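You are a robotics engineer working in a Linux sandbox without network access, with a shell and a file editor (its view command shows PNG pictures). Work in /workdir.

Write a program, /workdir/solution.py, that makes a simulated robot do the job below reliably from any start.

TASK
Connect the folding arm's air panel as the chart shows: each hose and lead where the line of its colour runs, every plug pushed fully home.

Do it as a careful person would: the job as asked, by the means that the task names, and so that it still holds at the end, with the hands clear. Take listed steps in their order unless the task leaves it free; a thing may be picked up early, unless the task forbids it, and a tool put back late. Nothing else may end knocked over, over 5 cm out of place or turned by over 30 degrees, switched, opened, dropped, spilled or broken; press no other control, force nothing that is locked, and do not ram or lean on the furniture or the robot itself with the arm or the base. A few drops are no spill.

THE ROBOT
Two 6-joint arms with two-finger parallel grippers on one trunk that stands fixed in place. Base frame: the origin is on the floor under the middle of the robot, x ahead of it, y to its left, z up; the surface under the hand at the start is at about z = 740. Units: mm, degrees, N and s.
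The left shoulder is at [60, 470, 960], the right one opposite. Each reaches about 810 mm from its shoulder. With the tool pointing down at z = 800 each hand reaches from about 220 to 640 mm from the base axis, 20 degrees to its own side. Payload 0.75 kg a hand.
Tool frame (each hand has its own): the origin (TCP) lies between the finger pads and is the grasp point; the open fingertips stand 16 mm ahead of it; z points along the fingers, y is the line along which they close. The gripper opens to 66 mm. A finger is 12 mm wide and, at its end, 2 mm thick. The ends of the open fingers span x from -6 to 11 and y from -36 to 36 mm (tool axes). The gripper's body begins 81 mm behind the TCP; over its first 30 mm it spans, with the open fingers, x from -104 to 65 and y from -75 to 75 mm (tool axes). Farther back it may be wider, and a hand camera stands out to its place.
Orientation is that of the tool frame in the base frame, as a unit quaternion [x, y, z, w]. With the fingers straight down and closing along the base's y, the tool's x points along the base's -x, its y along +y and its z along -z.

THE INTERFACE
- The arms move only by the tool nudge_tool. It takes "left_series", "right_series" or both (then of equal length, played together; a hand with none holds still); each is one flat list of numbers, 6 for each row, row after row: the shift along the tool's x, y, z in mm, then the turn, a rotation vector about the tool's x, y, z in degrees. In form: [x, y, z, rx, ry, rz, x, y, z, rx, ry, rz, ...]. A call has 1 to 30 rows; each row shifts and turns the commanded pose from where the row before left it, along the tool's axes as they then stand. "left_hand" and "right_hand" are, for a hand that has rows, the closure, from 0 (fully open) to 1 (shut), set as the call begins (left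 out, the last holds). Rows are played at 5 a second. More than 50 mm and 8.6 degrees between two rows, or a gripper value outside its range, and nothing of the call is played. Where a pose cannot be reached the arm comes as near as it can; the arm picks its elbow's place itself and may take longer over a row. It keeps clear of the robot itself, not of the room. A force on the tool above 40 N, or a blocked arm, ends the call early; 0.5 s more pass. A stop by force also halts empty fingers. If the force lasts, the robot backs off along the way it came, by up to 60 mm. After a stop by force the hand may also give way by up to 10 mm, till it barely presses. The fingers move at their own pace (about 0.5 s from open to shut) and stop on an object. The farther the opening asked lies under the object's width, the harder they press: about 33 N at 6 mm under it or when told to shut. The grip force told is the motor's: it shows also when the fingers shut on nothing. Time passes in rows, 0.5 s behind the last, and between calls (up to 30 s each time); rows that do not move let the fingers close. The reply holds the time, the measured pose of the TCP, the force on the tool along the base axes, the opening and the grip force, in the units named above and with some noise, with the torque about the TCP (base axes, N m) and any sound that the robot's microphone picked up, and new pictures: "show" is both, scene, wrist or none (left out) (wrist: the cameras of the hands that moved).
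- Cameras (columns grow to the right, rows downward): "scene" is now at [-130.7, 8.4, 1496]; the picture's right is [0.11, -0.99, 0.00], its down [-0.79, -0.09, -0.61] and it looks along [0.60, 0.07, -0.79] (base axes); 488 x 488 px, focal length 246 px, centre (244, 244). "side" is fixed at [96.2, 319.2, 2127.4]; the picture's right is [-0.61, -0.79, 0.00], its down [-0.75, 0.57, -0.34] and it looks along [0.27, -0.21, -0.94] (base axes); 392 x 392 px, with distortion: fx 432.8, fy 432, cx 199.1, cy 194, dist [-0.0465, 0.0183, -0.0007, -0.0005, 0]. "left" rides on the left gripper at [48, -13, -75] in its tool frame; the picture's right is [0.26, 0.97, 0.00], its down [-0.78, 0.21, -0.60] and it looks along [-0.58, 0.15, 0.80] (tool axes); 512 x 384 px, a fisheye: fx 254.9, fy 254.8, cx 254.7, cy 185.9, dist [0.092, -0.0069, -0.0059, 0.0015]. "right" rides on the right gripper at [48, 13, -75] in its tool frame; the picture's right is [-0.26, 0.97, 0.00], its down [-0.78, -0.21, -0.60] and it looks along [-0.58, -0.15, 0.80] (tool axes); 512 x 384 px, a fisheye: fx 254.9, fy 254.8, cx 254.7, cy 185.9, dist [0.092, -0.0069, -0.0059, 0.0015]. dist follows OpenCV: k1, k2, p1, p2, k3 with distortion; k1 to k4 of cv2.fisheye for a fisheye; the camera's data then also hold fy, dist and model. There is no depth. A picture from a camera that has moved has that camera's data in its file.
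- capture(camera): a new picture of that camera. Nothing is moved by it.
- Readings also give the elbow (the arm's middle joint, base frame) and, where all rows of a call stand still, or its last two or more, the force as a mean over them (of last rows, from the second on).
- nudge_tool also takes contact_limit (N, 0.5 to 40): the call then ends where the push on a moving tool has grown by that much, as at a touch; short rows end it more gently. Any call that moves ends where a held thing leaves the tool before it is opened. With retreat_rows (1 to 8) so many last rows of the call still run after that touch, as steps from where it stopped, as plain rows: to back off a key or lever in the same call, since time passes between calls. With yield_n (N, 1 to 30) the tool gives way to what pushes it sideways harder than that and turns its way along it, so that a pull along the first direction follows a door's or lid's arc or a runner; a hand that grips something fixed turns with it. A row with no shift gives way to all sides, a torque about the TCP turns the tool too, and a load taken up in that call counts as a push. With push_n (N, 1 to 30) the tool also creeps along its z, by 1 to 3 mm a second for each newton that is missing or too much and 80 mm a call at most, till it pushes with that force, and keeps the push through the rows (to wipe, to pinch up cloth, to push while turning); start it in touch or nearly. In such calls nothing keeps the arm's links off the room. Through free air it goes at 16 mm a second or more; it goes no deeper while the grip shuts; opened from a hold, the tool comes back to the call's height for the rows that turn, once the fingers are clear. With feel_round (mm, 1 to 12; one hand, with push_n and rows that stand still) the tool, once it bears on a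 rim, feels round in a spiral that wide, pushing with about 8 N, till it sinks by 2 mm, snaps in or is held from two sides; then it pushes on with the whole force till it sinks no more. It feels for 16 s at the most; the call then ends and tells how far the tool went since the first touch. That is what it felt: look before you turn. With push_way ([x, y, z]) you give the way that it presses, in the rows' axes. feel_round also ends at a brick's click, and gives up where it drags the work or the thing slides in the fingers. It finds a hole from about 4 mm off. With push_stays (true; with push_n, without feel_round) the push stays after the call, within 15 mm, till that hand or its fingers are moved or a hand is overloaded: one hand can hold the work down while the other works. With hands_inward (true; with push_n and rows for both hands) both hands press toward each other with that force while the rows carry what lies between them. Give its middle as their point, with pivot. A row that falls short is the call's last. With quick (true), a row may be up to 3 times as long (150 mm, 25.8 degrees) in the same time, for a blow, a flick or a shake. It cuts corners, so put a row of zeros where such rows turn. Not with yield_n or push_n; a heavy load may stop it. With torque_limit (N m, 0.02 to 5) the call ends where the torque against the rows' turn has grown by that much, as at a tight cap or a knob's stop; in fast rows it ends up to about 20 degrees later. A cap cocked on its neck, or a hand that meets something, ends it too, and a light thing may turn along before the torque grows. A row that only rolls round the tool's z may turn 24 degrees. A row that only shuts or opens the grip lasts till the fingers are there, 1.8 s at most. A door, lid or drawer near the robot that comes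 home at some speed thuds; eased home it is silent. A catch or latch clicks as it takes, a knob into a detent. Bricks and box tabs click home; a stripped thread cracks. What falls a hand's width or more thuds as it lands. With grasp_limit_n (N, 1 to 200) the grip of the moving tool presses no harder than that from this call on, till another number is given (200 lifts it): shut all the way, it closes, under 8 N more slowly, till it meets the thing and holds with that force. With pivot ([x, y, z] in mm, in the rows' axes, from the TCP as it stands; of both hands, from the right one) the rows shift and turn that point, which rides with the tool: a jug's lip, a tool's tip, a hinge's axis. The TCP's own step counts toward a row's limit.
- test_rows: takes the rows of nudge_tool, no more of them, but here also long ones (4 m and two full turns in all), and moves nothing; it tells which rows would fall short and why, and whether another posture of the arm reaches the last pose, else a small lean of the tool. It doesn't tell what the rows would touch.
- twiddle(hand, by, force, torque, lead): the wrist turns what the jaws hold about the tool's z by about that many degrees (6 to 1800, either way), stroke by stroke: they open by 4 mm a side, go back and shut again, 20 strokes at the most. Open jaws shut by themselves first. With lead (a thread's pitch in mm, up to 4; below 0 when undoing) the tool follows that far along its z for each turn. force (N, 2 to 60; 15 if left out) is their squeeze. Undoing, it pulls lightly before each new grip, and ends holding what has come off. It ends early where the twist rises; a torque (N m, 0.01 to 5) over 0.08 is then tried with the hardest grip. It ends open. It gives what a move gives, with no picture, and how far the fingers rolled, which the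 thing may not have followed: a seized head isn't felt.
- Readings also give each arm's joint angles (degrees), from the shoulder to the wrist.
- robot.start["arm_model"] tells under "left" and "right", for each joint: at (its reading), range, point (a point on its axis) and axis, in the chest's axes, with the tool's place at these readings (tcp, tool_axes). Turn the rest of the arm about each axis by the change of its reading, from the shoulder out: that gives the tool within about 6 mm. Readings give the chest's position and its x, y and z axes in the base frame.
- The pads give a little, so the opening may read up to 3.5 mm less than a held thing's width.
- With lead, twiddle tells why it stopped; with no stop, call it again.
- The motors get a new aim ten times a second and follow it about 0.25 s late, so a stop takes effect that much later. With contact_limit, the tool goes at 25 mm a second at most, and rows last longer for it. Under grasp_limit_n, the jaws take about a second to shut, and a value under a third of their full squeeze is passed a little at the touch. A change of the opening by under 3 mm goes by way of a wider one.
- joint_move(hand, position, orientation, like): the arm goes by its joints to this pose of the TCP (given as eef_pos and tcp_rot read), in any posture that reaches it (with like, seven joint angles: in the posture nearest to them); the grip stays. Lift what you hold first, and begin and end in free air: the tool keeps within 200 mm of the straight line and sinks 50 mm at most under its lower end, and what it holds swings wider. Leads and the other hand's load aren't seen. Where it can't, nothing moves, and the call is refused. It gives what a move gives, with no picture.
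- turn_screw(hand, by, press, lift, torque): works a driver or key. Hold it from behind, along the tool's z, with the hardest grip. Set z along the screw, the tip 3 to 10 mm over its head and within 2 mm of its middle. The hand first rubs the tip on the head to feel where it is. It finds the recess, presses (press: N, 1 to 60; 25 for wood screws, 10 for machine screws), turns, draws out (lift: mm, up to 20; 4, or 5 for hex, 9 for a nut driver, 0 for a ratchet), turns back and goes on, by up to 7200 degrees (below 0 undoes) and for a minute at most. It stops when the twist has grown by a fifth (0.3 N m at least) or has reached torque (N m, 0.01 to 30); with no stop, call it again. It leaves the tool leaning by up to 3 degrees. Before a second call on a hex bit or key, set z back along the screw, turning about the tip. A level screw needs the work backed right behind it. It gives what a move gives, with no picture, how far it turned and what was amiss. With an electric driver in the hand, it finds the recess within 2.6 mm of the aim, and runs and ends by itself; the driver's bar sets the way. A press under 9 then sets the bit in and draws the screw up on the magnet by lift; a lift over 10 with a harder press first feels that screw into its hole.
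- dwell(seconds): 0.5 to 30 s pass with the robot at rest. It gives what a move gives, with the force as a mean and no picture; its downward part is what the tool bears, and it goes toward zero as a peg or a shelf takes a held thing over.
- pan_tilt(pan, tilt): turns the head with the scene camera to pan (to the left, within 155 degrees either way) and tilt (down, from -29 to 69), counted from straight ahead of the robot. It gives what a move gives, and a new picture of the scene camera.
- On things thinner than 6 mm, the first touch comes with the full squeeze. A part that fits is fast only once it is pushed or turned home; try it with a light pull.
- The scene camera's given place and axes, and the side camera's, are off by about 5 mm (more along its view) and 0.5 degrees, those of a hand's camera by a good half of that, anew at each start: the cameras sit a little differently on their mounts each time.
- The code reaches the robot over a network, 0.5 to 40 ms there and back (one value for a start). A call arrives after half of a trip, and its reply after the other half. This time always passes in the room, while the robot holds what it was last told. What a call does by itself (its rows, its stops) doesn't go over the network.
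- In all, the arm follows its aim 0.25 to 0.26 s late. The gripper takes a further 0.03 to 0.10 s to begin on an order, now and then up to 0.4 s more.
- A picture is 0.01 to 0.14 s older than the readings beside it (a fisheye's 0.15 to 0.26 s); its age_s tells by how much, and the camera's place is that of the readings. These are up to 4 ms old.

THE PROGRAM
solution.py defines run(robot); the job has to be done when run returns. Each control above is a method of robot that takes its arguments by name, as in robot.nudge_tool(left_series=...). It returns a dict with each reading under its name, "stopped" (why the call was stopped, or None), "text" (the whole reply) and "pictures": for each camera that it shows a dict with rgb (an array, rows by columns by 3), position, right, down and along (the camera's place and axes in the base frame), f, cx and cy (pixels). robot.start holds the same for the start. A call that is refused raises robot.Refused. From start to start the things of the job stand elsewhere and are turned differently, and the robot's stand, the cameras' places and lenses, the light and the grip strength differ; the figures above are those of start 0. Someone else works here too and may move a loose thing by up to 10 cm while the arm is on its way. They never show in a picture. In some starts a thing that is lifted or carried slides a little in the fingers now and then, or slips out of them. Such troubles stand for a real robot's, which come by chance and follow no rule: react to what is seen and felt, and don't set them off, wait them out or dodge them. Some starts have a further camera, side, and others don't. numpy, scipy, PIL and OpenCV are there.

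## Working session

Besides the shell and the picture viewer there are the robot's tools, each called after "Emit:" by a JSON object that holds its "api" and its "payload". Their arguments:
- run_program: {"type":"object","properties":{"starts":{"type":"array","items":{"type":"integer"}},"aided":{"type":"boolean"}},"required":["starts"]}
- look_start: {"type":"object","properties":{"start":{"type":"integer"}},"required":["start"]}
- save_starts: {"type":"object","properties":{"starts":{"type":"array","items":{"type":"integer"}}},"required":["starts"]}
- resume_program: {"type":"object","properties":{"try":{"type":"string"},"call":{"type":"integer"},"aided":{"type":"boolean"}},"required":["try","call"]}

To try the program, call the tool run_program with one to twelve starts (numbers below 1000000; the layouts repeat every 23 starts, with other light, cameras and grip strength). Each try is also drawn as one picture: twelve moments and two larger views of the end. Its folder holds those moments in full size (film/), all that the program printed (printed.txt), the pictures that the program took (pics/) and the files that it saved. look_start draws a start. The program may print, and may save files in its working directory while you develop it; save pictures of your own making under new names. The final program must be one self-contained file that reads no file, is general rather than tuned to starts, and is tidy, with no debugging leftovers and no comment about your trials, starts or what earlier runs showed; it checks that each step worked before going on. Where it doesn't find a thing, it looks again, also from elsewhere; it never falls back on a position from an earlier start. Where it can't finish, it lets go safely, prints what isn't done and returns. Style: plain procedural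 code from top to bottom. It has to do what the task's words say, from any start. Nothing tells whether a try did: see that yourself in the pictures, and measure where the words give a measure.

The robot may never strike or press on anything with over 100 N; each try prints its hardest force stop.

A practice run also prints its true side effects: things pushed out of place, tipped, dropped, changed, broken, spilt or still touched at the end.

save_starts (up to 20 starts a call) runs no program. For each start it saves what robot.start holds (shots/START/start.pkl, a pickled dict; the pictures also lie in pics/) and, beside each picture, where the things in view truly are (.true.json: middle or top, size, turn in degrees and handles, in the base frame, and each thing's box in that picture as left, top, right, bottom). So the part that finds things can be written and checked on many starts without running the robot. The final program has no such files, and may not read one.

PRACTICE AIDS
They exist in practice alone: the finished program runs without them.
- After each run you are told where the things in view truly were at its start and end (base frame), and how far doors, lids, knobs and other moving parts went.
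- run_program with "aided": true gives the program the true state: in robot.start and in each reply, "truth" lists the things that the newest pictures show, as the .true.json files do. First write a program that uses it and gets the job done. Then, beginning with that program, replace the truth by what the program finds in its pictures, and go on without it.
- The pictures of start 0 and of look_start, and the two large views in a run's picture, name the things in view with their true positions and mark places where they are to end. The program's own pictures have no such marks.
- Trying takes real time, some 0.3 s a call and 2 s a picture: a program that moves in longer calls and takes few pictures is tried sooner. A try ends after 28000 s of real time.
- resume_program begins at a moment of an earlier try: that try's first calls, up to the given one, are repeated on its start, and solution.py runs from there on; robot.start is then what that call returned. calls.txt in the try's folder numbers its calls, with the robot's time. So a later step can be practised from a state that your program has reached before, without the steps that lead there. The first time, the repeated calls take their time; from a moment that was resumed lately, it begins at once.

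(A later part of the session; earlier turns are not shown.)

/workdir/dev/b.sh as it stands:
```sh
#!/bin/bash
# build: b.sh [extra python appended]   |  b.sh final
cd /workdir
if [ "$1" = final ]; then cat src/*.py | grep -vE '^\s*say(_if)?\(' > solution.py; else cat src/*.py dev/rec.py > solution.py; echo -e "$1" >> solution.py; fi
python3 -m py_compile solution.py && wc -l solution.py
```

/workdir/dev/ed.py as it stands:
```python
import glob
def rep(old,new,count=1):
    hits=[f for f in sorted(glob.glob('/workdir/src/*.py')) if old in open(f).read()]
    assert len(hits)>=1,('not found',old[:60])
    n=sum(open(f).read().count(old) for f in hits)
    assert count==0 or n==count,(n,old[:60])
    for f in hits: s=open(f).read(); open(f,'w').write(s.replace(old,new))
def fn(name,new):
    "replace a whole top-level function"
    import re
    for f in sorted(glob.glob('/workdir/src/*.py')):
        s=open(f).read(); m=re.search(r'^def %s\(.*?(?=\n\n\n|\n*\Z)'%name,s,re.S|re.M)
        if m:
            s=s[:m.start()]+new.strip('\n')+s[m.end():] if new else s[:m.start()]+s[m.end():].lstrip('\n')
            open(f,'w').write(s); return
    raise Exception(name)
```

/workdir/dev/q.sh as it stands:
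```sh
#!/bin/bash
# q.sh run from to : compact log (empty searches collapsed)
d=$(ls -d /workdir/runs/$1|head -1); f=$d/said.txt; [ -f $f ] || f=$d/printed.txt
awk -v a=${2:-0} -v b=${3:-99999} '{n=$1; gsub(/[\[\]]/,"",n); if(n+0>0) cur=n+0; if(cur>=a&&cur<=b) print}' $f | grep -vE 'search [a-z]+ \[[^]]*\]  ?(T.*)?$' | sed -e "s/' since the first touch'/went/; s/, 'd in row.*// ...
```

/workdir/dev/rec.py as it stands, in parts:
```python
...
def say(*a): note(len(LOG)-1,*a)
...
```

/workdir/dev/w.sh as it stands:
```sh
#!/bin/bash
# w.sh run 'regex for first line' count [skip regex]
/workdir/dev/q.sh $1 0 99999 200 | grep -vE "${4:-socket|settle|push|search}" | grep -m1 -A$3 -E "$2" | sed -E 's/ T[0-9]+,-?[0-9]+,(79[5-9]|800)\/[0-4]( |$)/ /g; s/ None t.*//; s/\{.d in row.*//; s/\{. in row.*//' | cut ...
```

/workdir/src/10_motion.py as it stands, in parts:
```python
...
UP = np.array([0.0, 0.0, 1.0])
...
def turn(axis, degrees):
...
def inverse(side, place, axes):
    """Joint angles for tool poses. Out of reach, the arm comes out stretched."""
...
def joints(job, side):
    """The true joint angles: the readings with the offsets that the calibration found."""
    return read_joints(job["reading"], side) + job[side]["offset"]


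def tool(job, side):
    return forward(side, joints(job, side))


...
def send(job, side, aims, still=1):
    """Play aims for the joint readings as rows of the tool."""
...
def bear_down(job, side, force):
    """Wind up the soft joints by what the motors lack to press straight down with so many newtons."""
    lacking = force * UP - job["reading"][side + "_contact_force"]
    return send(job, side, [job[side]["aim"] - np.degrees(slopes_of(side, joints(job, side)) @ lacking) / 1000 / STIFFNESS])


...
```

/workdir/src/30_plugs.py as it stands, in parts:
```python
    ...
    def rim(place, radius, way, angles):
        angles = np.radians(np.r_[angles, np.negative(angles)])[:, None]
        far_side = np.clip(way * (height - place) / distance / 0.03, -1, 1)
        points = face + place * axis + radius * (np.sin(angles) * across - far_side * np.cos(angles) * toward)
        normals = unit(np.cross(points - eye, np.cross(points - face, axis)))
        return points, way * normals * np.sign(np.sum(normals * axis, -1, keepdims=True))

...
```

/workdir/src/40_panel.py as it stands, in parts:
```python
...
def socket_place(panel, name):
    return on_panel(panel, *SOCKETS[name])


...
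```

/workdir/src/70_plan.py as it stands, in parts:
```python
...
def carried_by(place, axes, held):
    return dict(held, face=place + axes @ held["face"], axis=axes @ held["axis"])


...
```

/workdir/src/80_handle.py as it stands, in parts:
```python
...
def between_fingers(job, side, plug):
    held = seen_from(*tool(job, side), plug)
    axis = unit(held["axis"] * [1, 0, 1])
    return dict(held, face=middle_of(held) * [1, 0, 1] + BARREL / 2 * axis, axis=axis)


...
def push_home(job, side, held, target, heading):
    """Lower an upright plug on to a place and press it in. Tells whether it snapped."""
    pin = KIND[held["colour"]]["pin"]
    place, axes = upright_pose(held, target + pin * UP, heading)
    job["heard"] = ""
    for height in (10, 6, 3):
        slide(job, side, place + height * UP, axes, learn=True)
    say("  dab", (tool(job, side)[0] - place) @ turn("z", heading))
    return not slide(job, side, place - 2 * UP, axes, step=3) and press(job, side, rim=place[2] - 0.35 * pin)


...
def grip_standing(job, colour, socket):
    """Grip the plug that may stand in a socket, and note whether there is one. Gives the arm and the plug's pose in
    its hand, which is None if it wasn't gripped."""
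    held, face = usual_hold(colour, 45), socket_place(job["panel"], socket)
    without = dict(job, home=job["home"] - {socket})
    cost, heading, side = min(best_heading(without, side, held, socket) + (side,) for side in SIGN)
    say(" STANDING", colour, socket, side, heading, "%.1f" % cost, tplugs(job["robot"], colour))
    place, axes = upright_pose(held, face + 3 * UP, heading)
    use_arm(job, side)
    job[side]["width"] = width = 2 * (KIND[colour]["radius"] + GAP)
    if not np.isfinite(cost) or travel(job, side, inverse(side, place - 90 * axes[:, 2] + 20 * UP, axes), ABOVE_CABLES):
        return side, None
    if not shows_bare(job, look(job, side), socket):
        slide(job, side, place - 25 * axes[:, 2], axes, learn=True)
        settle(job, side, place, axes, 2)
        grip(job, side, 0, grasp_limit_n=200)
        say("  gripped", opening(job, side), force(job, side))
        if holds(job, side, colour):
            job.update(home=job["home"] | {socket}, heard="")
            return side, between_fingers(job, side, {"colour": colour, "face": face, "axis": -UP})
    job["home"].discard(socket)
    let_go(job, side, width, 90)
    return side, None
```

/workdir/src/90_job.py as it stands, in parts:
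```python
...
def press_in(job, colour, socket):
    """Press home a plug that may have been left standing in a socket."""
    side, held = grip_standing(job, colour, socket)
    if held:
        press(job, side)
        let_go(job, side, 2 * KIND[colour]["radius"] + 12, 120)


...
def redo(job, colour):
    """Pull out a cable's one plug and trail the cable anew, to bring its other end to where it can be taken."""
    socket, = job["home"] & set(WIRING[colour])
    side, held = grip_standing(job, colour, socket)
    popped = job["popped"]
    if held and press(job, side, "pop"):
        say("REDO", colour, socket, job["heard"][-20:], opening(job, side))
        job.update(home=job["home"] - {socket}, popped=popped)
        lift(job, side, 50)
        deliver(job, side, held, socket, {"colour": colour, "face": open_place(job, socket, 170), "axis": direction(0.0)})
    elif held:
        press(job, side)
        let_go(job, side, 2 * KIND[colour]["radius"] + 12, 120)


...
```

```bash
cd /workdir/dev; ./w.sh 021_start15 "search red" 110 "push|dab|socket|ring|settle" | cut -c1-200
```

```text
293 search red [489. 265. 740.] red493.7,195.8,747.4 h103 r2 s0.76 red456.2,175.7,747.3 h129 r1 s0.67 T499,193,748/90 T461,17
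293 PLAN red456.2,175.7,747.3 h129 r1 s0.67 DOWN 12.6 left (-38, 0, 22) straight
295 near red458.4,173.8,748.4 h129 r0 s0.79 T499,193,748/90 T461,173,748/90
297 over red457.9,173.8,749.4 h129 r1 s0.76
300 down [-0.6 1.4 -2.2] F[-6. 6. 5.]
303 held along 26.2 perp -4.2 y -0.3 a 65.5 s0.81 o13.4 T465,177,797/88 Ta65
303 plug in DOWN left cost 9.5 -28.0
303 trail [516.3 324.2 0. ] 18.0 0.134865851836865 0.31141051318491486
308 held along 27.0 perp -4.8 y -0.8 a 65.9 s0.80 o13.4 T583,98,856/0
310 held along 26.9 perp -5.1 y -0.7 a 65.8 s0.86 o13.4 T582,101,825/1
 [319] None {'heard': 'snap'}
337 STANDING red DOWN left 4.0 1.4 T555,68,782/43 
342 gripped 13.4 F[-10. 8. 3.]
 [348] the arm was blocked; the commanded pose is now the measured one 
369 search red [420. 210. 740.] red544.1,75.7,788.0 h118 r-23 s0.68 T555,68,782/42 
369 PLAN red544.1,75.7,788.0 h118 r-23 s0.68 A 19.7 left (-38, 0, 5) lean red551.9,220.5,747.4 h15 r0 s0.00 t 558.7
371 near T555,68,782/42 
385 search red [420. 210. 740.] red544.8,75.2,786.7 h118 r-25 s0.63 T555,68,782/42 
385 PLAN red544.8,75.2,786.7 h118 r-25 s0.63 A 18.8 left (-38, -12, 22) straight
387 near T555,68,782/42 
389 search red [546. 74. 740.] red545.2,74.7,785.5 h118 r-31 s0.56 T555,68,782/42 
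389 PLAN red545.2,74.7,785.5 h118 r-31 s0.56 A 12.7 left (-38, 0, 22) straight
391 near T555,68,782/42 
393 search red [546. 73. 740.] red546.2,73.5,785.0 h121 r-29 s0.61 T555,68,782/42 
393 PLAN red546.2,73.5,785.0 h121 r-29 s0.61 A 14.5 left (-20, -12, 22) straight
395 near T555,68,782/42 
409 search red [420. 210. 740.] red542.2,77.5,787.9 h119 r-25 s0.68 T555,68,782/42 
409 PLAN red542.2,77.5,787.9 h119 r-25 s0.68 A 19.9 left (0, -12, 5) lean red551.9,220.5,747.4 h15 r0 s0.00 t 621.0
411 near red547.9,71.1,787.3 h126 r-8 s0.54 T555,68,782/42 
411 PLAN red547.9,71.1,787.3 h126 r-8 s0.54 A 25.9 left (-20, -12, -10) lean red531.7,241.0,747.4 h30 r0 s0.00 t 624.0
413 near T555,68,782/42 
413 STANDING red DOWN left 4.0 1.4 T555,68,782/42 
418 gripped 13.4 F[-8. 7. 3.]
 [424] the arm was blocked; the commanded pose is now the measured one {'heard': 'pop'
425 REDO red DOWN pop 13.4
426 plug in DOWN left cost 1.3 4.0
426 trail [443.9 290.5 0. ] 18.0 0.06060052086086094 0.22066625454248873
432 held along 29.2 perp -4.1 y -0.8 a 54.4 s0.83 o13.4 T577,103,851/10
434 held along 29.2 perp -4.3 y -0.5 a 54.4 s0.83 o13.4 T580,100,828/0
 [441] None {'heard': 'snap'}
463 search black [ 582. -332. 740.] bla594.3,-328.6,745.6 h103 r0 s0.88 bla548.3,-339.0,745.6 h103 r0 s0.85 T554,-337,746/90 
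463 PLAN bla594.3,-328.6,745.6 h103 r0 s0.88 COIL 3.0 right (-20, 0, 37) straight
465 near bla596.9,-325.0,744.8 h103 r0 s0.71 T554,-337,746/90 T601,-327,746/90
467 over bla595.4,-325.7,746.4 h103 r0 s0.66
470 down [ 0.2 0.3 -0.5] F[-7. 1. 6.]
473 held along 25.8 perp -10.0 y -1.7 a 52.9 s0.77 o11.2 T601,-327,789/90 Ta53
473 plug in COIL right cost 0.9 -8.0
473 trail [ 415. -413.2 0. ] -24.0 0.19026008271353745 0.5914526409979186
478 held along 24.5 perp -9.5 y 0.8 a 55.7 s0.70 o11.2 T458,-182,853/1
480 held along 24.7 perp -9.5 y 0.7 a 54.2 s0.62 o11.2 T459,-185,825/2
 [488] None {'heard': 'snap'}
494 search black [ 425. -354. 740.] bla441.5,-378.3,745.9 h-121 r-1 s0.78 T450,-373,747/90 
494 PLAN bla441.5,-378.3,745.9 h-121 r-1 s0.78 ARM 2.5 right (0, 0, 37) straight
496 near bla442.3,-378.7,744.4 h-121 r1 s0.80 T450,-373,747/90 
498 over bla442.7,-377.9,746.4 h-120 r-0 s0.82
501 down [-0. -0.4 -0.5] F[-3. -0. 4.]
504 held along 25.3 perp -9.2 y 0.5 a 50.3 s0.67 o11.5 T445,-373,793/91 Ta54
504 plug in ARM right cost 0.9 64.0
506 held along 24.9 perp -10.3 y 1.1 a 56.0 s0.72 o11.5 T579,-193,850/6
508 held along 24.8 perp -10.6 y 0.8 a 56.5 s0.72 o11.5 T582,-195,822/1
 [516] None {'heard': 'snap'}
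524 search blue [429. 224. 740.] blu386.2,236.7,747.9 h-107 r1 s0.87 blu426.4,226.8,748.1 h-110 r1 s0.84 T391,234,747/90 T432
524 PLAN blu426.4,226.8,748.1 h-110 r1 s0.84 OUT 1.5 left (0, 0, 37) straight
526 near blu426.8,225.2,748.5 h-110 r1 s0.89 T391,234,747/90 T432,224,747/90
529 over blu427.2,225.3,748.2 h-110 r1 s0.89
532 down [-0.4 -1.5 -2. ] F[1. 0. 8.]
535 held along 22.1 perp -8.5 y -0.4 a 66.0 s0.80 o13.4 T426,225,795/103 Ta65
535 plug in OUT left cost 3.6 8.0
535 trail [321.6 239.9 0. ] 12.0 0.17246563468651321 0.5639123439911684
540 held along 21.1 perp -8.2 y -0.8 a 66.3 s0.74 o13.4 T457,51,851/1
542 held along 21.3 perp -8.4 y -0.7 a 65.9 s0.76 o13.4 T457,53,822/1
 [549] None {'heard': 'snap'}
555 search blue [356. 191. 740.] blu330.3,172.7,746.7 h160 r-0 s0.72 T336,169,748/90 
555 PLAN blu330.3,172.7,746.7 h160 r-0 s0.72 P 3.5 left (20, 0, 37) straight
557 near blu332.7,170.7,749.1 h161 r2 s0.86 T336,169,748/90 
559 over blu333.1,170.1,749.8 h161 r1 s0.87
562 down [ 1.3 -0.2 -2.1] F[-6. 6. 2.]
565 held along 22.1 perp -4.6 y -1.2 a 53.8 s0.76 o13.4 T336,169,795/90 Ta52
565 plug in P left cost 1.6 -8.0
567 held along 22.0 perp -5.0 y -1.0 a 53.7 s0.76 o13.4 T458,-27,853/2
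569 held along 21.5 perp -5.0 y -1.0 a 56.7 s0.70 o13.4 T459,-28,824/1
 [577] None {'heard': 'snap'}
589 CHECK set() False
597 search red [660. 210. 740.] red548.3,77.4,773.2 h105 r-10 s0.62 T554,69,768/28 
603 STANDING red DOWN left -4.0 1.6 T554,69,768/28 
609 gripped 13.4 F[-6. 5. 2.]
 [616] the arm was blocked; the commanded pose is now the measured one 
639 search red [660. 210. 740.] red535.7,90.0,757.7 h119 r-30 s0.68 T541,88,761/55 
641 search red [420. 0. 740.] red535.8,92.0,760.8 h121 r-36 s0.61 T541,88,761/55 
643 search red [550. 0. 740.] red537.2,90.8,760.0 h138 r12 s0.69 T541,88,761/55 
645 STANDING red DOWN left -4.0 1.6 T541,88,761/55 
651 gripped 13.4 F[ 5. -5. -0.]
 [656] the arm was blocked; the commanded pose is now the measured one 
675 search red [420. 210. 740.] red538.2,90.8,755.0 h122 r-36 s0.65 T541,89,761/55 
681 search red [420. 0. 740.] red548.0,91.4,747.7 h140 r-1 s0.72 T541,89,761/55 
683 search red [550. 0. 740.] red538.6,92.3,755.5 h119 r-37 s0.79 T541,89,761/55 
693 CHECK set() False
```

```bash
cd /workdir/dev; cat mv.py; ls ../runs/021_start15 ../runs/021_start15/film; ls ../runs/021_start15/pics | wc -l; python3 mv.py "021s15:293,308,369,432,597,639" 3 0.9
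```

```text
"mv.py 'run:call,call run:call' cols scale"
from view import *
ims=[]; sc=float(sys.argv[3]) if len(sys.argv)>3 else 1
for a in sys.argv[1].split(' '):
    n,cs=a.split(':'); P={i:p for i,c,p in pics(load(n.replace('s','_start')))}
    for i in map(int,cs.split(',')):
        i=min(P,key=lambda k:abs(k-i)); ims.append(tag(cv2.resize(P[i]['rgb'],None,fx=sc,fy=sc,interpolation=cv2.INTER_CUBIC if sc>1 else cv2.INTER_AREA),f'{n}:{i}'))
sheet(ims,'/workdir/v/s.png',int(sys.argv[2]) if len(sys.argv)>2 else 3)
../runs/021_start15:
calls.txt
film
film.png
log.pkl
pics
printed.txt
said.txt
solution.py
states.pkl

../runs/021_start15/film:
00_0s.png
01_38s.png
02_88s.png
03_117s.png
04_172s.png
05_248s.png
06_347s.png
07_479s.png
08_660s.png
09_773s.png
10_904s.png
11_1020s.png
360
```

View /workdir/v/s.png

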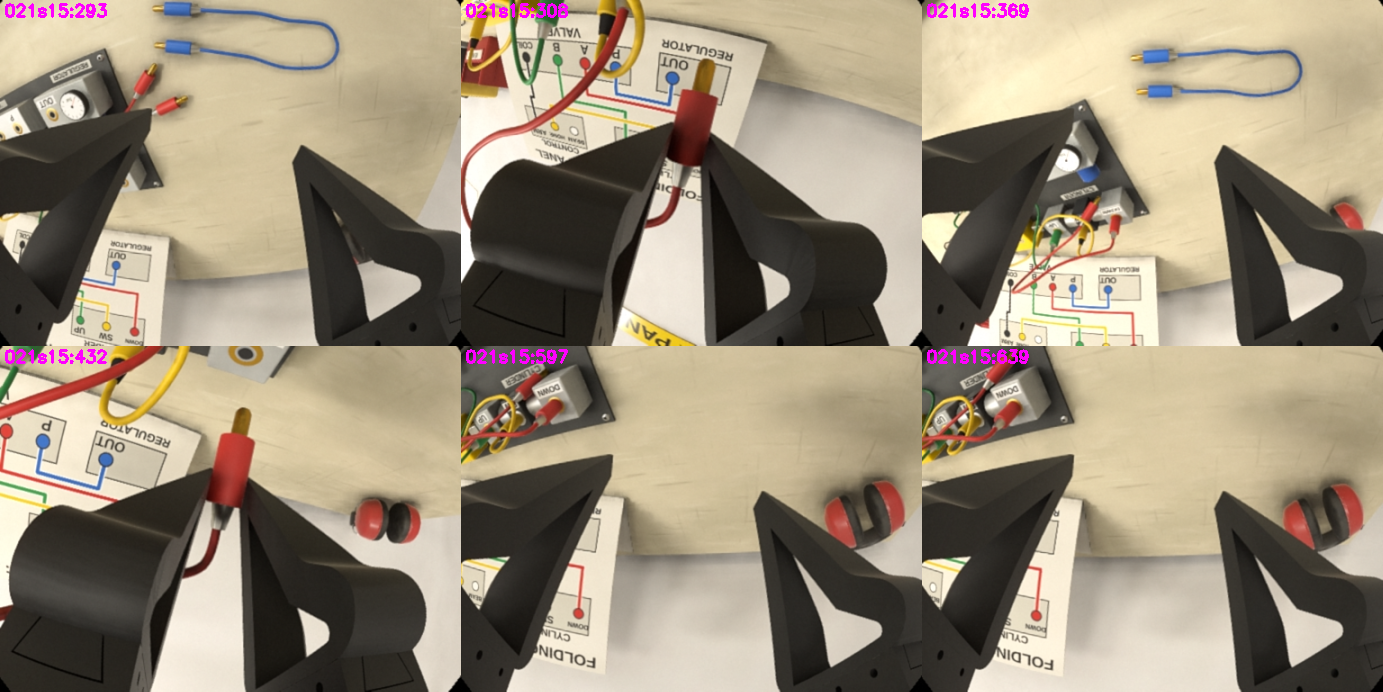

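```bash
cd /workdir/dev; ./q.sh 021_start15 30 260 170 | grep -vE "push|dab|socket|ring|settle" | sed -E 's/ T[0-9]+,-?[0-9]+,(79[5-9]|800)\/[0-4]( |$)/ /g; s/ None t.*//' | cut -c1-150 | head -90
```

```text
45 cal [ 454.9 -186.7 0.3] [ 0.6 -0.1 0.8 -1.7 -0.2 0.5] [ 1.8 1.2 1.8 -0.3 0.1 -0. ] [ 1.1 0.1 0. -4. 1.3 2.5] [ 1.7 2.7 0.3 0.1 0.4 -0. ]
45 chart [(np.float64(202.0), 500, np.float64(-305.0), np.float64(-85.0), 1010, 0.45), (np.float64(222.0), 500, np.float64(-85.0), np.float64(135.0), 
45 table yel596.1,190.0,746.6 h-66 r1 s0.63 yel639.8,209.3,746.7 h-67 r2 s0.57 yel595.7,189.5,746.1 h-66 r-1 s0.74 yel638.5,207.9,746.5 h-70 r-0 s0.68
45 table gre263.5,-271.4,746.6 h112 r0 s0.74 gre307.8,-253.5,746.7 h112 r-2 s0.68
45 table red487.1,263.7,747.5 h-99 r-2 s0.74 red535.6,255.2,747.3 h-100 r0 s0.85 red488.4,263.2,748.4 h-99 r0 s0.83
45 table bla597.7,-325.6,746.1 h103 r-0 s0.72 bla591.2,-329.8,745.5 h103 r0 s0.88 bla545.4,-340.1,745.6 h102 r-0 s0.86 bla542.5,-337.2,746.1 h102 r-2 
45 table blu428.1,215.7,747.6 h-107 r1 s0.70 blu385.9,236.5,747.8 h-106 r-1 s0.91 blu431.2,222.6,748.3 h-107 r1 s0.83
47 search yellow [617. 201. 740.] yel594.1,190.2,746.5 h-66 r0 s0.52 yel637.6,209.4,746.9 h-66 r1 s0.51 T600,189,746/90 T644,208,746/90
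47 PLAN yel637.6,209.4,746.9 h-66 r1 s0.51 SW 4.8 left (0, 0, 37) straight
50 near yel640.0,206.7,746.5 h-67 r1 s0.87 T600,189,746/90 T644,208,746/90
52 over yel640.1,206.9,746.4 h-67 r-0 s0.84
55 down [ 0.4 0.2 -2.8] F[-8. 2. 5.]
58 held along 23.9 perp -4.2 y 0.5 a 53.0 s0.81 o11.5 T642,209,789/90 Ta54
58 plug in SW left cost 3.1 4.0
58 trail [608.2 272.8 0. ] 18.0 0.13948017892089218 0.31637290222771985
64 held along 23.3 perp -4.3 y -0.8 a 52.5 s0.76 o11.5 T581,44,848/0
66 held along 22.8 perp -4.4 y -0.9 a 52.8 s0.75 o11.5 T581,42,825/1
 [73] None {'heard': 'snap'}
79 search yellow [600. 213. 740.] yel586.9,219.9,745.9 h-91 r1 s0.48 T595,220,746/90 
79 PLAN yel586.9,219.9,745.9 h-91 r1 s0.48 HOME 38.3 left (0, 0, 5) leave yel328.1,-0.5,746.4 h-165 r0 s0.00 t 128.8
81 near yel590.9,218.2,746.1 h-88 r3 s0.61 T595,220,746/90 
83 over yel591.0,216.8,746.4 h-88 r0 s0.61
86 down [ 1.6 2.5 -2.2] F[ 8. -4. 9.]
89 held along 19.9 perp -6.1 y 0.2 a 85.3 s0.76 o11.5 T593,218,791/90 Ta86
92 set down [ 0. -1.8 3.1] F[-7. 12. 11.] T335,-3,747/89 
97 search yellow [330. 0. 740.] yel334.1,-10.0,751.7 h-164 r23 s0.62 T339,-13,752/64 
97 PLAN yel334.1,-10.0,751.7 h-164 r23 s0.62 HOME 26.5 right (0, 0, -10) lean yel370.0,-18.0,746.4 h90 r0 s0.00 t 156.6
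101 near yel331.3,-15.9,745.5 h-145 r-2 s0.60 T339,-13,752/64 
101 PLAN yel331.3,-15.9,745.5 h-145 r-2 s0.60 HOME 9.4 right (-38, 0, 22) straight
103 near yel330.3,-15.5,748.7 h-141 r-36 s0.79 T339,-13,752/64 
105 search yellow [332. -14. 740.] yel332.9,-17.1,746.8 h-138 r-2 s0.59 T339,-13,752/64 
105 PLAN yel332.9,-17.1,746.8 h-138 r-2 s0.59 HOME 10.3 right (-38, 0, 22) straight
107 near yel330.3,-15.5,749.4 h-141 r-36 s0.76 T339,-13,752/64 
107 PLAN yel330.3,-15.5,749.4 h-141 r-36 s0.76 HOME 2.6 right (0, 0, 45) straight
109 near yel332.6,-16.3,746.4 h-145 r1 s0.54 T339,-13,752/64 
111 search yellow [334. -15. 740.] yel332.7,-16.9,746.8 h-138 r-1 s0.57 T339,-13,752/64 
111 PLAN yel332.7,-16.9,746.8 h-138 r-1 s0.57 HOME 15.1 right (-38, -12, 22) straight
113 near yel329.6,-15.3,744.4 h-142 r-27 s0.70 T339,-13,752/64 
113 PLAN yel329.6,-15.3,744.4 h-142 r-27 s0.70 HOME 3.3 right (0, 0, 29) straight
115 near yel333.6,-15.0,746.5 h-147 r3 s0.56 T339,-13,752/64 
115 STANDING yellow SW left 0.0 2.0 T339,-13,752/64 
123 gripped 11.5 F[-9. 9. 2.]
 [128] None {'heard': 'pop'}
129 REDO yellow SW pop 11.2
130 plug in SW left cost 2.0 0.0
130 trail [528.3 270. 0. ] 18.0 0.06769406191524599 0.2192404918599925
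135 held along 27.5 perp -4.6 y -0.7 a 48.8 s0.76 o11.2 T576,45,847/4
137 held along 27.4 perp -4.4 y -0.7 a 48.9 s0.79 o11.2 T579,43,822/0
 [144] None {'heard': 'snap'}
150 search yellow [541. 211. 740.] yel488.9,167.5,745.8 h-130 r-2 s0.63 T496,167,747/90 
150 PLAN yel488.9,167.5,745.8 h-130 r-2 s0.63 HOME 38.0 left (0, 0, 5) leave yel328.1,-0.5,746.4 h-165 r0 s0.00 t 240.1
152 near yel490.0,166.5,745.6 h-129 r3 s0.69 T496,167,747/90 
154 over yel489.9,165.9,748.0 h-128 r9 s0.68
157 down [-0.7 -0.1 -1.9] F[-0. 0. 5.]
160 held along 24.0 perp -6.4 y -0.8 a 79.1 s0.66 o11.5 T491,168,791/91 Ta78
163 set down [ 1.9 -1. 3. ] F[-1. 0. 9.] T336,-2,747/89 
168 search yellow [330. 0. 740.] yel330.1,0.4,757.6 h-165 r24 s0.64 T336,-4,752/63 
168 PLAN yel330.1,0.4,757.6 h-165 r24 s0.64 HOME 27.5 right (0, 0, -10) lean yel370.0,-18.0,746.4 h90 r0 s0.00 t 265.3
172 near yel328.6,-6.0,746.7 h-146 r-30 s0.74 T336,-4,752/63 
172 PLAN yel328.6,-6.0,746.7 h-146 r-30 s0.74 HOME 3.2 right (0, 0, 29) straight
174 near yel330.0,-6.1,745.4 h-151 r3 s0.63 T336,-4,752/63 
176 search yellow [332. -5. 740.] yel330.1,-6.4,746.5 h-147 r-1 s0.60 T336,-4,752/63 
176 PLAN yel330.1,-6.4,746.5 h-147 r-1 s0.60 HOME 17.3 right (-38, 0, 22) straight
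178 near yel326.3,-6.8,746.6 h-142 r-47 s0.55 T336,-4,752/63 
178 PLAN yel326.3,-6.8,746.6 h-142 r-47 s0.55 HOME 1.5 right (0, 0, 45) straight
180 near yel330.6,-6.3,745.9 h-150 r0 s0.65 T336,-4,752/63 
182 search yellow [332. -5. 740.] yel329.3,-7.1,746.7 h-147 r-1 s0.60 T336,-4,752/63 
182 PLAN yel329.3,-7.1,746.7 h-147 r-1 s0.60 HOME 13.1 right (-20, -12, 22) straight
184 near yel326.8,-6.1,748.8 h-147 r-27 s0.72 T336,-4,752/63 
184 PLAN yel326.8,-6.1,748.8 h-147 r-27 s0.72 HOME 3.4 right (0, 0, 29) straight
186 near yel330.0,-6.6,746.2 h-151 r4 s0.60 T336,-4,752/63 
188 search yellow [332. -6. 740.] yel329.4,-6.7,746.6 h-148 r-1 s0.57 T336,-4,752/63 
188 PLAN yel329.4,-6.7,746.6 h-148 r-1 s0.57 HOME 20.6 right (20, 0, 5) lean yel350.0,22.0,746.4 h90 r0 s0.00 t 301.2
190 near yel329.8,-6.1,746.3 h-148 r3 s0.56 T336,-4,752/63 
192 over yel329.3,-6.0,747.8 h-148 r9 s0.58
195 down [-1.4 -0.7 2.5] F[-6. -9. 2.]
198 held along 27.3 perp -4.3 y 1.5 a 53.7 s0.72 o11.5 T337,-4,800/65 Ta52
202 set down [1.4 3.2 5.3] F[-2. -6. 10.] T354,22,754/89 
205 held along 28.2 perp -2.6 y -0.9 a 52.3 s0.86 o12.2 T356,22,755/98 Ta52
205 held along 28.2 perp -2.7 y -0.9 a 52.6 s0.87 o12.2 T356,22,755/98 Ta52
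208 held along 28.1 perp -2.4 y -0.9 a 52.5 s0.86 o11.5 T355,19,798/98 Ta52
208 plug in HOME right cost 1.2 -8.0
210 held along 27.4 perp -1.1 y 1.1 a 52.8 s0.87 o11.5 T578,-148,850/2
212 held along 27.2 perp -1.2 y 0.9 a 52.4 s0.79 o11.5 T581,-156,821/2
 [219] None {'heard': 'snap'}
225 search green [ 286. -264. 740.] gre264.6,-269.3,746.6 h111 r0 s0.81 gre308.5,-252.0,747.4 h111 r0 s0.81 T271,-267,747/90 T316,-249,747/90
225 PLAN gre264.6,-269.3,746.6 h111 r0 s0.81 B 1.5 right (0, 0, 37) straight
227 near gre264.8,-265.8,745.3 h112 r-1 s0.79 T271,-267,747/90 T316,-249,747/90
230 over gre264.8,-265.8,747.4 h112 r0 s0.74
233 down [-1. -2. 0.2] F[-0. -2. 7.]
```

View /workdir/runs/021_start15/film.png

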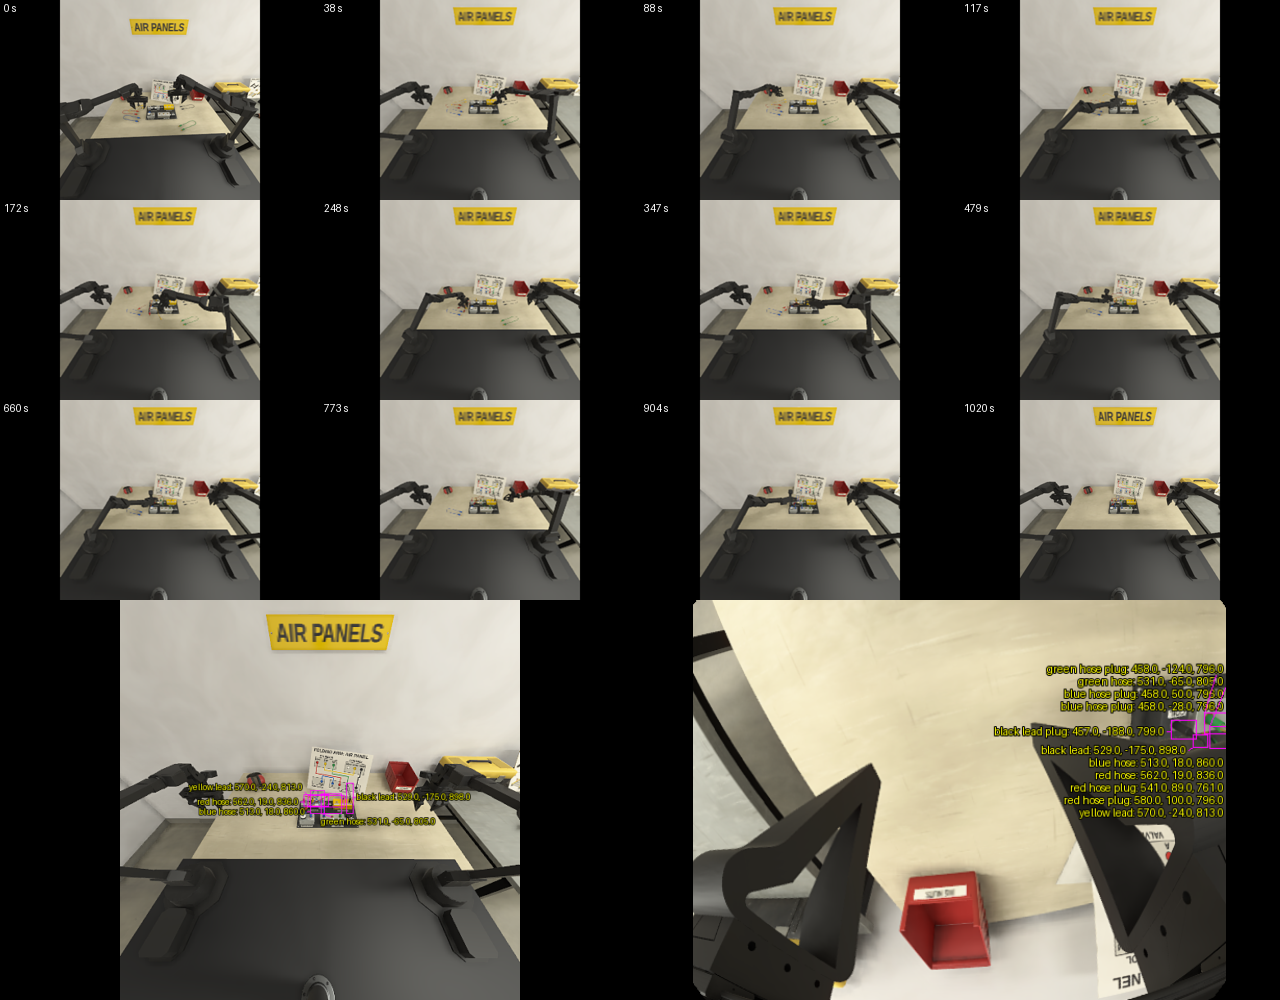

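```bash
cd /workdir/dev; ./q.sh 021_start22 0 999 200 | grep -m1 -A62 "plug in UP" | sed -E 's/ None t.*//' | cut -c1-125 | grep -v settle; grep -m1 " cal " ../runs/021_start22/said.txt
```

```text
201 plug in UP right cost 5.2 8.0
203 held along 23.6 perp -4.8 y 1.3 a 57.5 s0.66 o13.6 T579,-10,852/2
203 socket [-0.3 -0.3 -0. ] 1 False
205 held along 23.2 perp -4.6 y 1.6 a 59.7 s0.61 o13.6 T580,-14,823/1
205 socket [ 0.1 -1.6 -2.3] 3 True
208 dab [-0.5 -0.9 1.3]
210 push 9 19.6 [-2.0, -1.1, 11.2] 
211 push 13 19.6 [-1.3, -4.0, 14.5] 
212 push 16 19.5 [2.1, 4.6, 14.7] 
216 held along 23.2 perp -4.8 y 1.7 a 60.3 s0.70 o13.6 T580,-18,812/1
216 socket [-0.6 -1.2 -1.8] 3 True
219 dab [0.1 1.1 5.1]
221 push 9 19.5 [-3.3, -0.2, 11.4] 
222 push 13 19.5 [-1.0, 1.1, 13.2] 
223 push 16 19.7 [-1.0, -1.2, 16.8] 
227 held along 23.2 perp -4.5 y 1.4 a 59.9 s0.66 o13.6 T579,-15,819/2
227 socket [-1.5 -0.9 -2.3] 3 True
230 dab [-0.3 0.4 2.5]
232 push 9 15.6 [2.8, 4.9, 6.7] 
233 push 13 12.0 [2.7, -0.5, 11.5] 
234 push 16 11.5 [1.0, 2.5, 14.8] 
235 push 19 11.1 [1.9, 0.3, 16.9] 
236 push 22 10.5 [2.0, 4.1, 22.2] 
237 push 25 10.2 [1.3, 1.7, 22.8] 
238 push 28 9.6 [4.5, 2.3, 26.4] 
239 push 31 8.7 [2.1, 1.7, 27.6] 
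240 push 33 7.5 [6.1, 5.3, 29.8] 
244 held along 21.0 perp -4.7 y 1.6 a 52.3 s0.61 o13.7 T577,-15,802/8
244 socket [-0.9 -1. -1.4] 2 False
247 dab [-0.3 -0.1 2.2]
249 push 9 17.7 [-5.6, -5.3, 13.1] 
250 push 13 17.6 [-1.5, 0.1, 14.3] 
251 push 16 17.6 [3.2, 4.8, 16.1] 
255 held along 21.7 perp -4.4 y 1.4 a 48.1 s0.69 o13.6 T579,-16,823/3
255 socket [-1. -1.6 -1.9] 3 True
258 dab [0.3 0. 3.8]
260 push 9 18.3 [-2.2, -2.5, 11.7] 
261 push 13 18.2 [1.5, 4.7, 13.6] 
262 push 16 18.2 [1.0, -1.3, 14.1] 
266 held along 21.7 perp -4.5 y 1.4 a 48.5 s0.76 o13.6 T579,-15,823/1
266 socket [-1.5 -0.8 -1.2] 3 True
269 dab [ 1. -0.1 3.8]
271 push 9 17.9 [1.9, 5.0, 13.5] 
272 push 13 18.1 [-5.7, -12.0, 8.8] 
273 push 16 18.0 [7.0, 11.5, 18.2] 
277 held along 21.8 perp -4.5 y 1.2 a 48.7 s0.73 o13.6 T578,-15,825/1
277 socket [-1.3 -3.9 -2.2] 3 True
280 dab [-0.3 0.2 4. ]
282 push 9 18.1 [-5.1, -5.3, 12.2] 
283 push 13 18.4 [0.8, 1.0, 13.7] 
284 push 16 18.5 [-0.7, -1.5, 13.8] 
291 set down [2.1 0.7 0.8] F[ 2. -0. 6.] T458,-124,796/1 T328,-78,749/90
296 search green [330. -80. 740.] gre349.0,-87.6,752.0 h138 r-17 s0.69 T458,-124,796/1 T346,-86,751/71
296 PLAN gre349.0,-87.6,752.0 h138 r-17 s0.69 UP 5.0 right (0, 0, 45) straight
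298 near gre347.9,-85.7,749.5 h137 r-20 s0.69 T458,-124,796/1 T346,-86,751/71
301 over gre347.3,-85.3,749.5 h137 r-19 s0.73
304 down [ 0.2 3.1 -5.2] F[-1. 0. 2.]
307 held along 23.7 perp -0.4 y 0.6 a 44.9 s0.83 o13.6 T345,-90,802/70 Ta45
307 plug in UP right cost 4.2 16.0
309 held along 22.8 perp -1.0 y 1.1 a 45.2 s0.78 o13.6 T580,-14,851/1
309 socket [ 1.7 -2. -1.9] 3 True
311 held along 22.3 perp -0.8 y 1.2 a 45.3 s0.71 o13.6 T581,-15,823/1
311 socket [-0.8 -1.8 -2. ] 3 True
45 cal [ 461.1 -186.2    0.2] [-0.4 -0.2 -0.1  0.5 -0.1 -0.5] [-0.4 -0.2 -0.5 -0.2  0.1  0. ] [-0.9  0.  -0.2  2.2 -0.2  1.6] [-5.1  2.6  1.  -0.  -0.  -0. ]
```

```bash
cd /workdir/dev; ./q.sh 021_start7 0 999 200 | grep -m1 -A30 "plug in ARM" | sed -E 's/ None t.*//' | cut -c1-125 | grep -v settle; grep -m1 " cal " ../runs/021_start7/said.txt | cut -c1-50
```

```text
274 plug in ARM right cost 1.9 64.0
276 held along 24.0 perp -9.0 y 0.7 a 52.9 s0.52 o11.5 T580,-94,851/3
276 socket [ 0.6 -0.4 -1.6] 2 False
278 held along 24.4 perp -9.0 y -0.0 a 52.8 s0.50 o11.5 T580,-94,824/1
278 socket [-1. -0.2 -1.8] 2 False
281 dab [-0.6 0.3 1. ]
283 push 9 13.6 [3.7, 2.2, 7.0] 
284 push 13 11.4 [2.2, 0.8, 12.2] 
285 push 16 11.0 [-2.2, -2.8, 17.9] 
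286 push 19 10.9 [0.8, 1.7, 19.1] 
287 push 22 10.8 [2.1, 0.6, 20.9] 
288 push 25 10.8 [1.0, 0.8, 24.6] 
289 push 28 10.7 [3.7, 2.2, 26.1] 
290 push 31 10.7 [-0.7, 0.1, 29.5] 
291 push 33 10.6 [-1.2, -0.2, 33.7] 
295 held along 24.1 perp -9.1 y 0.7 a 53.8 s0.58 o11.5 T581,-96,819/1
295 socket [-1.6 -1.2 -1.4] 3 True
298 dab [-0.6 -0.2 3.3]
300 push 9 16.0 [-0.8, -1.9, 10.9] 
301 push 13 15.9 [-0.6, -3.2, 14.1] 
302 push 16 15.8 [0.7, 1.7, 16.7] 
306 held along 24.1 perp -9.1 y 1.0 a 53.2 s0.61 o11.5 T580,-96,821/1
306 socket [-0.9 -0.9 -1.9] 2 True
309 dab [ 0.7 -0.5 3.9]
311 push 9 13.9 [4.2, 2.3, 7.4] 
312 push 13 11.8 [6.3, 3.2, 10.4] 
313 push 16 11.3 [3.5, 4.0, 13.4] 
 [314] None {'heard': 'snap'}
314 push 19 7.2 [5.7, 2.9, 16.2] snap
322 search blue [385. 307. 740.] blu385.6,304.0,747.5 h-89 r2 s0.85 blu338.0,303.4,747.2 h-89 r1 s0.77 T340,295,747/90 T387,2
322 PLAN blu385.6,304.0,747.5 h-89 r2 s0.85 OUT 1.2 left (0, 0, 37) straight
45 cal [459.2 -82.    0.1] [ 1.8  0.2  0.1 -6.6  0
```

```bash
cd /workdir/dev; for s in 5 20; do ./q.sh 021_start$s 0 999 200 | grep -m1 -A40 "plug in ARM" | grep -E "dab|push|held" | sed -E 's/ None t.*//' | awk '/push/{printf "%s:%s@%s ",$1,$3,$4; next}{print ""; print}' | cut -c1-140 | grep .; done;  ./q.sh 021_start10 0 999 200 | grep -m1 -A36 "plug in A " | grep -E "dab|push|held" | sed -E 's/ None t.*//' | awk '/push/{printf "%s:%s@%s ",$1,$3,$4; next}{print ""; print}' | cut -c1-140 | grep .; echo; grep -h -B1 "heard': 'snap" ../runs/021_start*/said.txt | grep -c push; grep -h "push.*snap" ../runs/021_start*/said.txt | awk '{print $3}' | sort -n | uniq -c
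```

```text
298 held along 27.7 perp -8.2 y 0.7 a 44.6 s0.73 o11.5 T582,-94,847/0
300 held along 27.6 perp -8.2 y 0.7 a 44.2 s0.72 o11.5 T582,-93,820/1
303 dab [0. 1.2 2.8]
305:9@20.6 306:13@20.6 307:16@20.5 
311 held along 27.7 perp -8.8 y 0.7 a 44.0 s0.66 o11.5 T579,-95,818/0
314 dab [ 0.4 -1. 4.1]
316:9@20.4 317:13@20.4 318:16@20.3 
322 held along 27.7 perp -8.5 y 0.3 a 44.1 s0.72 o11.5 T579,-96,819/1
325 dab [-0.3 -0.4 3.1]
327:9@17.6 328:13@15.7 329:16@11.8 
348 held along 24.0 perp -8.1 y 1.1 a 53.4 s0.74 o13.7 T454,354,800/90 Ta53
353 held along 23.8 perp -8.8 y 0.3 a 55.9 s0.68 o13.7 T460,148,852/2
355 held along 23.5 perp -8.7 y 0.1 a 56.2 s0.68 o13.7 T459,149,825/0
358 dab [-0. -0.3 3.1]
360:9@15.7 361:13@13.6 362:16@9.4 
282 held along 25.6 perp -11.0 y -1.0 a 53.9 s0.64 o11.8 T583,-41,848/3
284 held along 25.9 perp -10.6 y -0.7 a 52.9 s0.70 o11.8 T581,-46,816/3
287 dab [-0.1 0.2 2.9]
289:9@17.4 290:13@16.7 291:16@13.8 
295 held along 27.4 perp -8.8 y -1.0 a 42.4 s0.67 o11.8 T580,-48,807/5
298 dab [-0.7 0.8 0.8]
300:9@19.8 301:13@19.8 302:16@19.7 
306 held along 26.7 perp -9.6 y -1.6 a 46.0 s0.62 o11.8 T580,-45,816/5
309 dab [-0.3 -0.8 4.2]
311:9@15.9 312:13@13.3 313:16@10.5 
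331 held along 24.4 perp -6.2 y 0.9 a 52.9 s0.83 o13.7 T351,250,797/90 Ta52
336 held along 23.8 perp -5.6 y -0.0 a 52.7 s0.64 o13.7 T456,199,854/1
338 held along 23.8 perp -6.3 y 0.4 a 53.3 s0.73 o13.7 T457,199,826/1
341 dab [ 0.5 -0.6 4.2]
343:9@18.6 344:13@14.2 345:16@12.7 346:19@9.6 
275 held along 22.4 perp -5.2 y -0.2 a 60.6 s0.71 o13.6 T459,23,851/0
277 held along 22.0 perp -4.8 y -0.6 a 60.5 s0.72 o13.6 T458,24,823/0
280 dab [0.3 0.3 2.1]
282:9@18.7 283:13@18.7 284:16@18.5 
288 held along 21.9 perp -4.7 y -0.5 a 60.8 s0.72 o13.6 T457,26,820/1
291 dab [0.2 0.5 2.4]
293:9@18.7 294:13@18.7 295:16@18.6 
299 held along 22.1 perp -4.5 y -0.2 a 60.5 s0.77 o13.6 T458,25,822/1
302 dab [ 0.7 -1.1 2.7]
304:9@17.3 305:13@15.7 306:16@10.5 307:19@10.0 308:22@8.9 309:25@5.4 
327 held along 24.7 perp -6.9 y -0.4 a 52.8 s0.73 o11.2 T554,-200,791/90 Ta53
332 held along 23.1 perp -7.5 y 1.5 a 53.2 s0.72 o11.2 T458,-88,850/1
334 held along 23.0 perp -7.2 y 1.3 a 53.2 s0.72 o11.2 T458,-90,821/1

102
     54 16
     40 19
      5 22
      2 25
      1 28
```

```bash
cd /workdir/dev; cat > e.py <<'EOF'
from ed import *
fn('press','''
def wriggle(job, side, face, sound):
    """Twist a plug that is under load to and fro about its pin, till a sound comes."""
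    q, aim, (place, axes) = joints(job, side), job[side]["aim"], tool(job, side)
    for twist in turn("z", np.array([7, -7] * 4 + [0])):
        if sound in job["heard"] or send(job, side, [aim + inverse(side, face + twist @ (place - face), twist @ axes) - q]):
            return
        say("   wriggle", "%.1f" % (tool(job, side)[0][2] - place[2]), job["reading"][side + "_contact_force"], job["heard"][-12:])


def press(job, side, held, rim=np.inf):
    """Push a plug harder and harder till it snaps home, unless the tool stays above a rim. Tells whether it snapped."""
    for force in (9, 13, 16, 19, 22, 25, 28):
        stop = bear_down(job, side, force)
        say("   push", force, "%.1f" % (tool(job, side)[0][2] - min(rim, 800)), job["reading"][side + "_contact_force"], job["heard"][-12:])
        if stop or "snap" in job["heard"] or (force > 14 and tool(job, side)[0][2] > rim):
            break
    else:
        wriggle(job, side, carried_by(*tool(job, side), held)["face"], "snap")
    bear_down(job, side, 0)
    return "snap" in job["heard"]


def pull_out(job, side, held):
    """Pull and twist a plug till it pops out of its socket. Tells whether it did."""
    popped = job["popped"]
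    if not any(bear_down(job, side, -force) or "pop" in job["heard"] for force in (10, 15, 16)):
        wriggle(job, side, carried_by(*tool(job, side), held)["face"], "pop")
    job["popped"] = popped
    bear_down(job, side, 0)
    return "pop" in job["heard"]
''')
rep('and press(job, side, rim=place[2] - 0.35 * pin)','and press(job, side, held, place[2] - 0.35 * pin)')
rep('''    if held:
        press(job, side)
''','''    if held:
        press(job, side, held)
''')
rep('''    popped = job["popped"]
    if held and press(job, side, "pop"):''','''    if held and pull_out(job, side, held):''')
rep('job.update(home=job["home"] - {socket}, popped=popped)','job["home"].discard(socket)')
rep('''    elif held:
        press(job, side)
''','''    elif held:
        press(job, side, held)
''')
EOF
python3 e.py; cat > x3.py <<'EOF'
def exp(job):
    side,col,socket,a=CASE
    held=between_fingers(job,side,{"colour":col,"face":socket_place(job['panel'],socket)+5*UP,"axis":-UP})
    job['heard']=''
    wriggle(job,side,carried_by(*tool(job,side),held)['face'],'snap')
    say('RESULT',job['heard'])
    if 'snap' in job['heard']:
        bear_down(job,side,0); job['heard']=''; say('pull',pull_out(job,side,held))
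EOF
./b.sh "$(cat x3.py)
CASE=('right','black','ARM',0); RESUME=('021_start7',289,exp)"; sed -n '286,292p' ../runs/021_start7/calls.txt | cut -c1-100
```

```text
1556 solution.py
286 427.9 s nudge_tool
287 428.9 s nudge_tool
288 429.8 s nudge_tool
289 430.7 s nudge_tool
290 431.7 s nudge_tool
291 432.6 s nudge_tool
292 433.7 s nudge_tool
```

Emit:
{"api": "resume_program", "payload": {"try": "021_start7", "call": 289, "aided": true}}

```text
start 7: the program ran to its end; ended at 441 s after 9 calls; force stops 0; side effects: ap black lead a is still touched; ap black lead is still touched; picture: runs/023_start7/film.png
truly, at the start (base frame, mm): blue hose middle [360.0, 406.0, 743.0]; blue hose plug middle [340.0, 295.0, 747.0], turned 176.0 degrees; blue hose plug middle [387.0, 296.0, 747.0], turned 179.0 degrees; red hose middle [452.0, 391.0, 743.0]; red hose plug middle [497.0, 287.0, 747.0], turned 41.0 degrees; red hose plug middle [536.0, 316.0, 747.0], turned 41.0 degrees; green hose middle [432.0, -302.0, 743.0]; green hose plug middle [419.0, -189.0, 747.0], turned 0.0 degrees; green hose plug middle [465.0, -195.0, 747.0], turned 4.0 degrees; black lead middle [506.0, -318.0, 743.0]; black lead plug middle [501.0, -209.0, 746.0], turned -4.0 degrees; black lead plug middle [548.0, -214.0, 746.0], turned 89.0 degrees; yellow lead middle [632.0, 437.0, 743.0]; yellow lead plug middle [597.0, 332.0, 746.0], turned 131.0 degrees; yellow lead plug middle [645.0, 328.0, 746.0], turned 102.0 degrees; chart middle [790.0, 167.0, 873.0], turned -95.0 degrees
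truly, at the end (base frame, mm): blue hose middle [360.0, 406.0, 743.0]; blue hose plug middle [340.0, 295.0, 747.0], turned 176.0 degrees; blue hose plug middle [387.0, 296.0, 747.0], turned 179.0 degrees; red hose middle [540.0, 110.0, 808.0]; red hose plug middle [457.0, 24.0, 796.0], turned 97.0 degrees; red hose plug middle [580.0, 200.0, 796.0], turned -168.0 degrees; green hose middle [532.0, 38.0, 803.0]; green hose plug middle [458.0, -24.0, 796.0], turned 101.0 degrees; green hose plug middle [579.0, 86.0, 796.0], turned -119.0 degrees; black lead middle [554.0, -90.0, 815.0]; black lead plug middle [580.0, -96.0, 802.0], turned 123.0 degrees; black lead plug middle [458.0, -88.0, 799.0], turned -2.0 degrees; yellow lead middle [612.0, 43.0, 858.0]; yellow lead plug middle [579.0, -53.0, 799.0], turned 92.0 degrees; yellow lead plug middle [580.0, 143.0, 798.0], turned -178.0 degrees; chart middle [790.0, 167.0, 873.0], turned -96.0 degrees
real 13 sim 440.5 None
```

```bash
cd /workdir/dev; cat ../runs/023_start7/said.txt | cut -c1-150; python3 mv.py "021s7:278,295,306" 3 1
```

```text
1    wriggle 0.2 [-2.7, -0.2, 24.4] 
2    wriggle -1.3 [6.0, 4.1, 26.6] 
3    wriggle -1.3 [-0.7, 2.6, 22.1] 
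4    wriggle -2.5 [5.8, 3.6, 25.7] 
5    wriggle -2.2 [0.0, 3.2, 21.6] 
6    wriggle -3.3 [7.1, 2.6, 25.7] 
7    wriggle -2.7 [1.0, 3.9, 21.1] 
8    wriggle -3.7 [6.6, 3.9, 26.2] 
9    wriggle -3.6 [2.8, 4.7, 20.8] 
9 RESULT 
```

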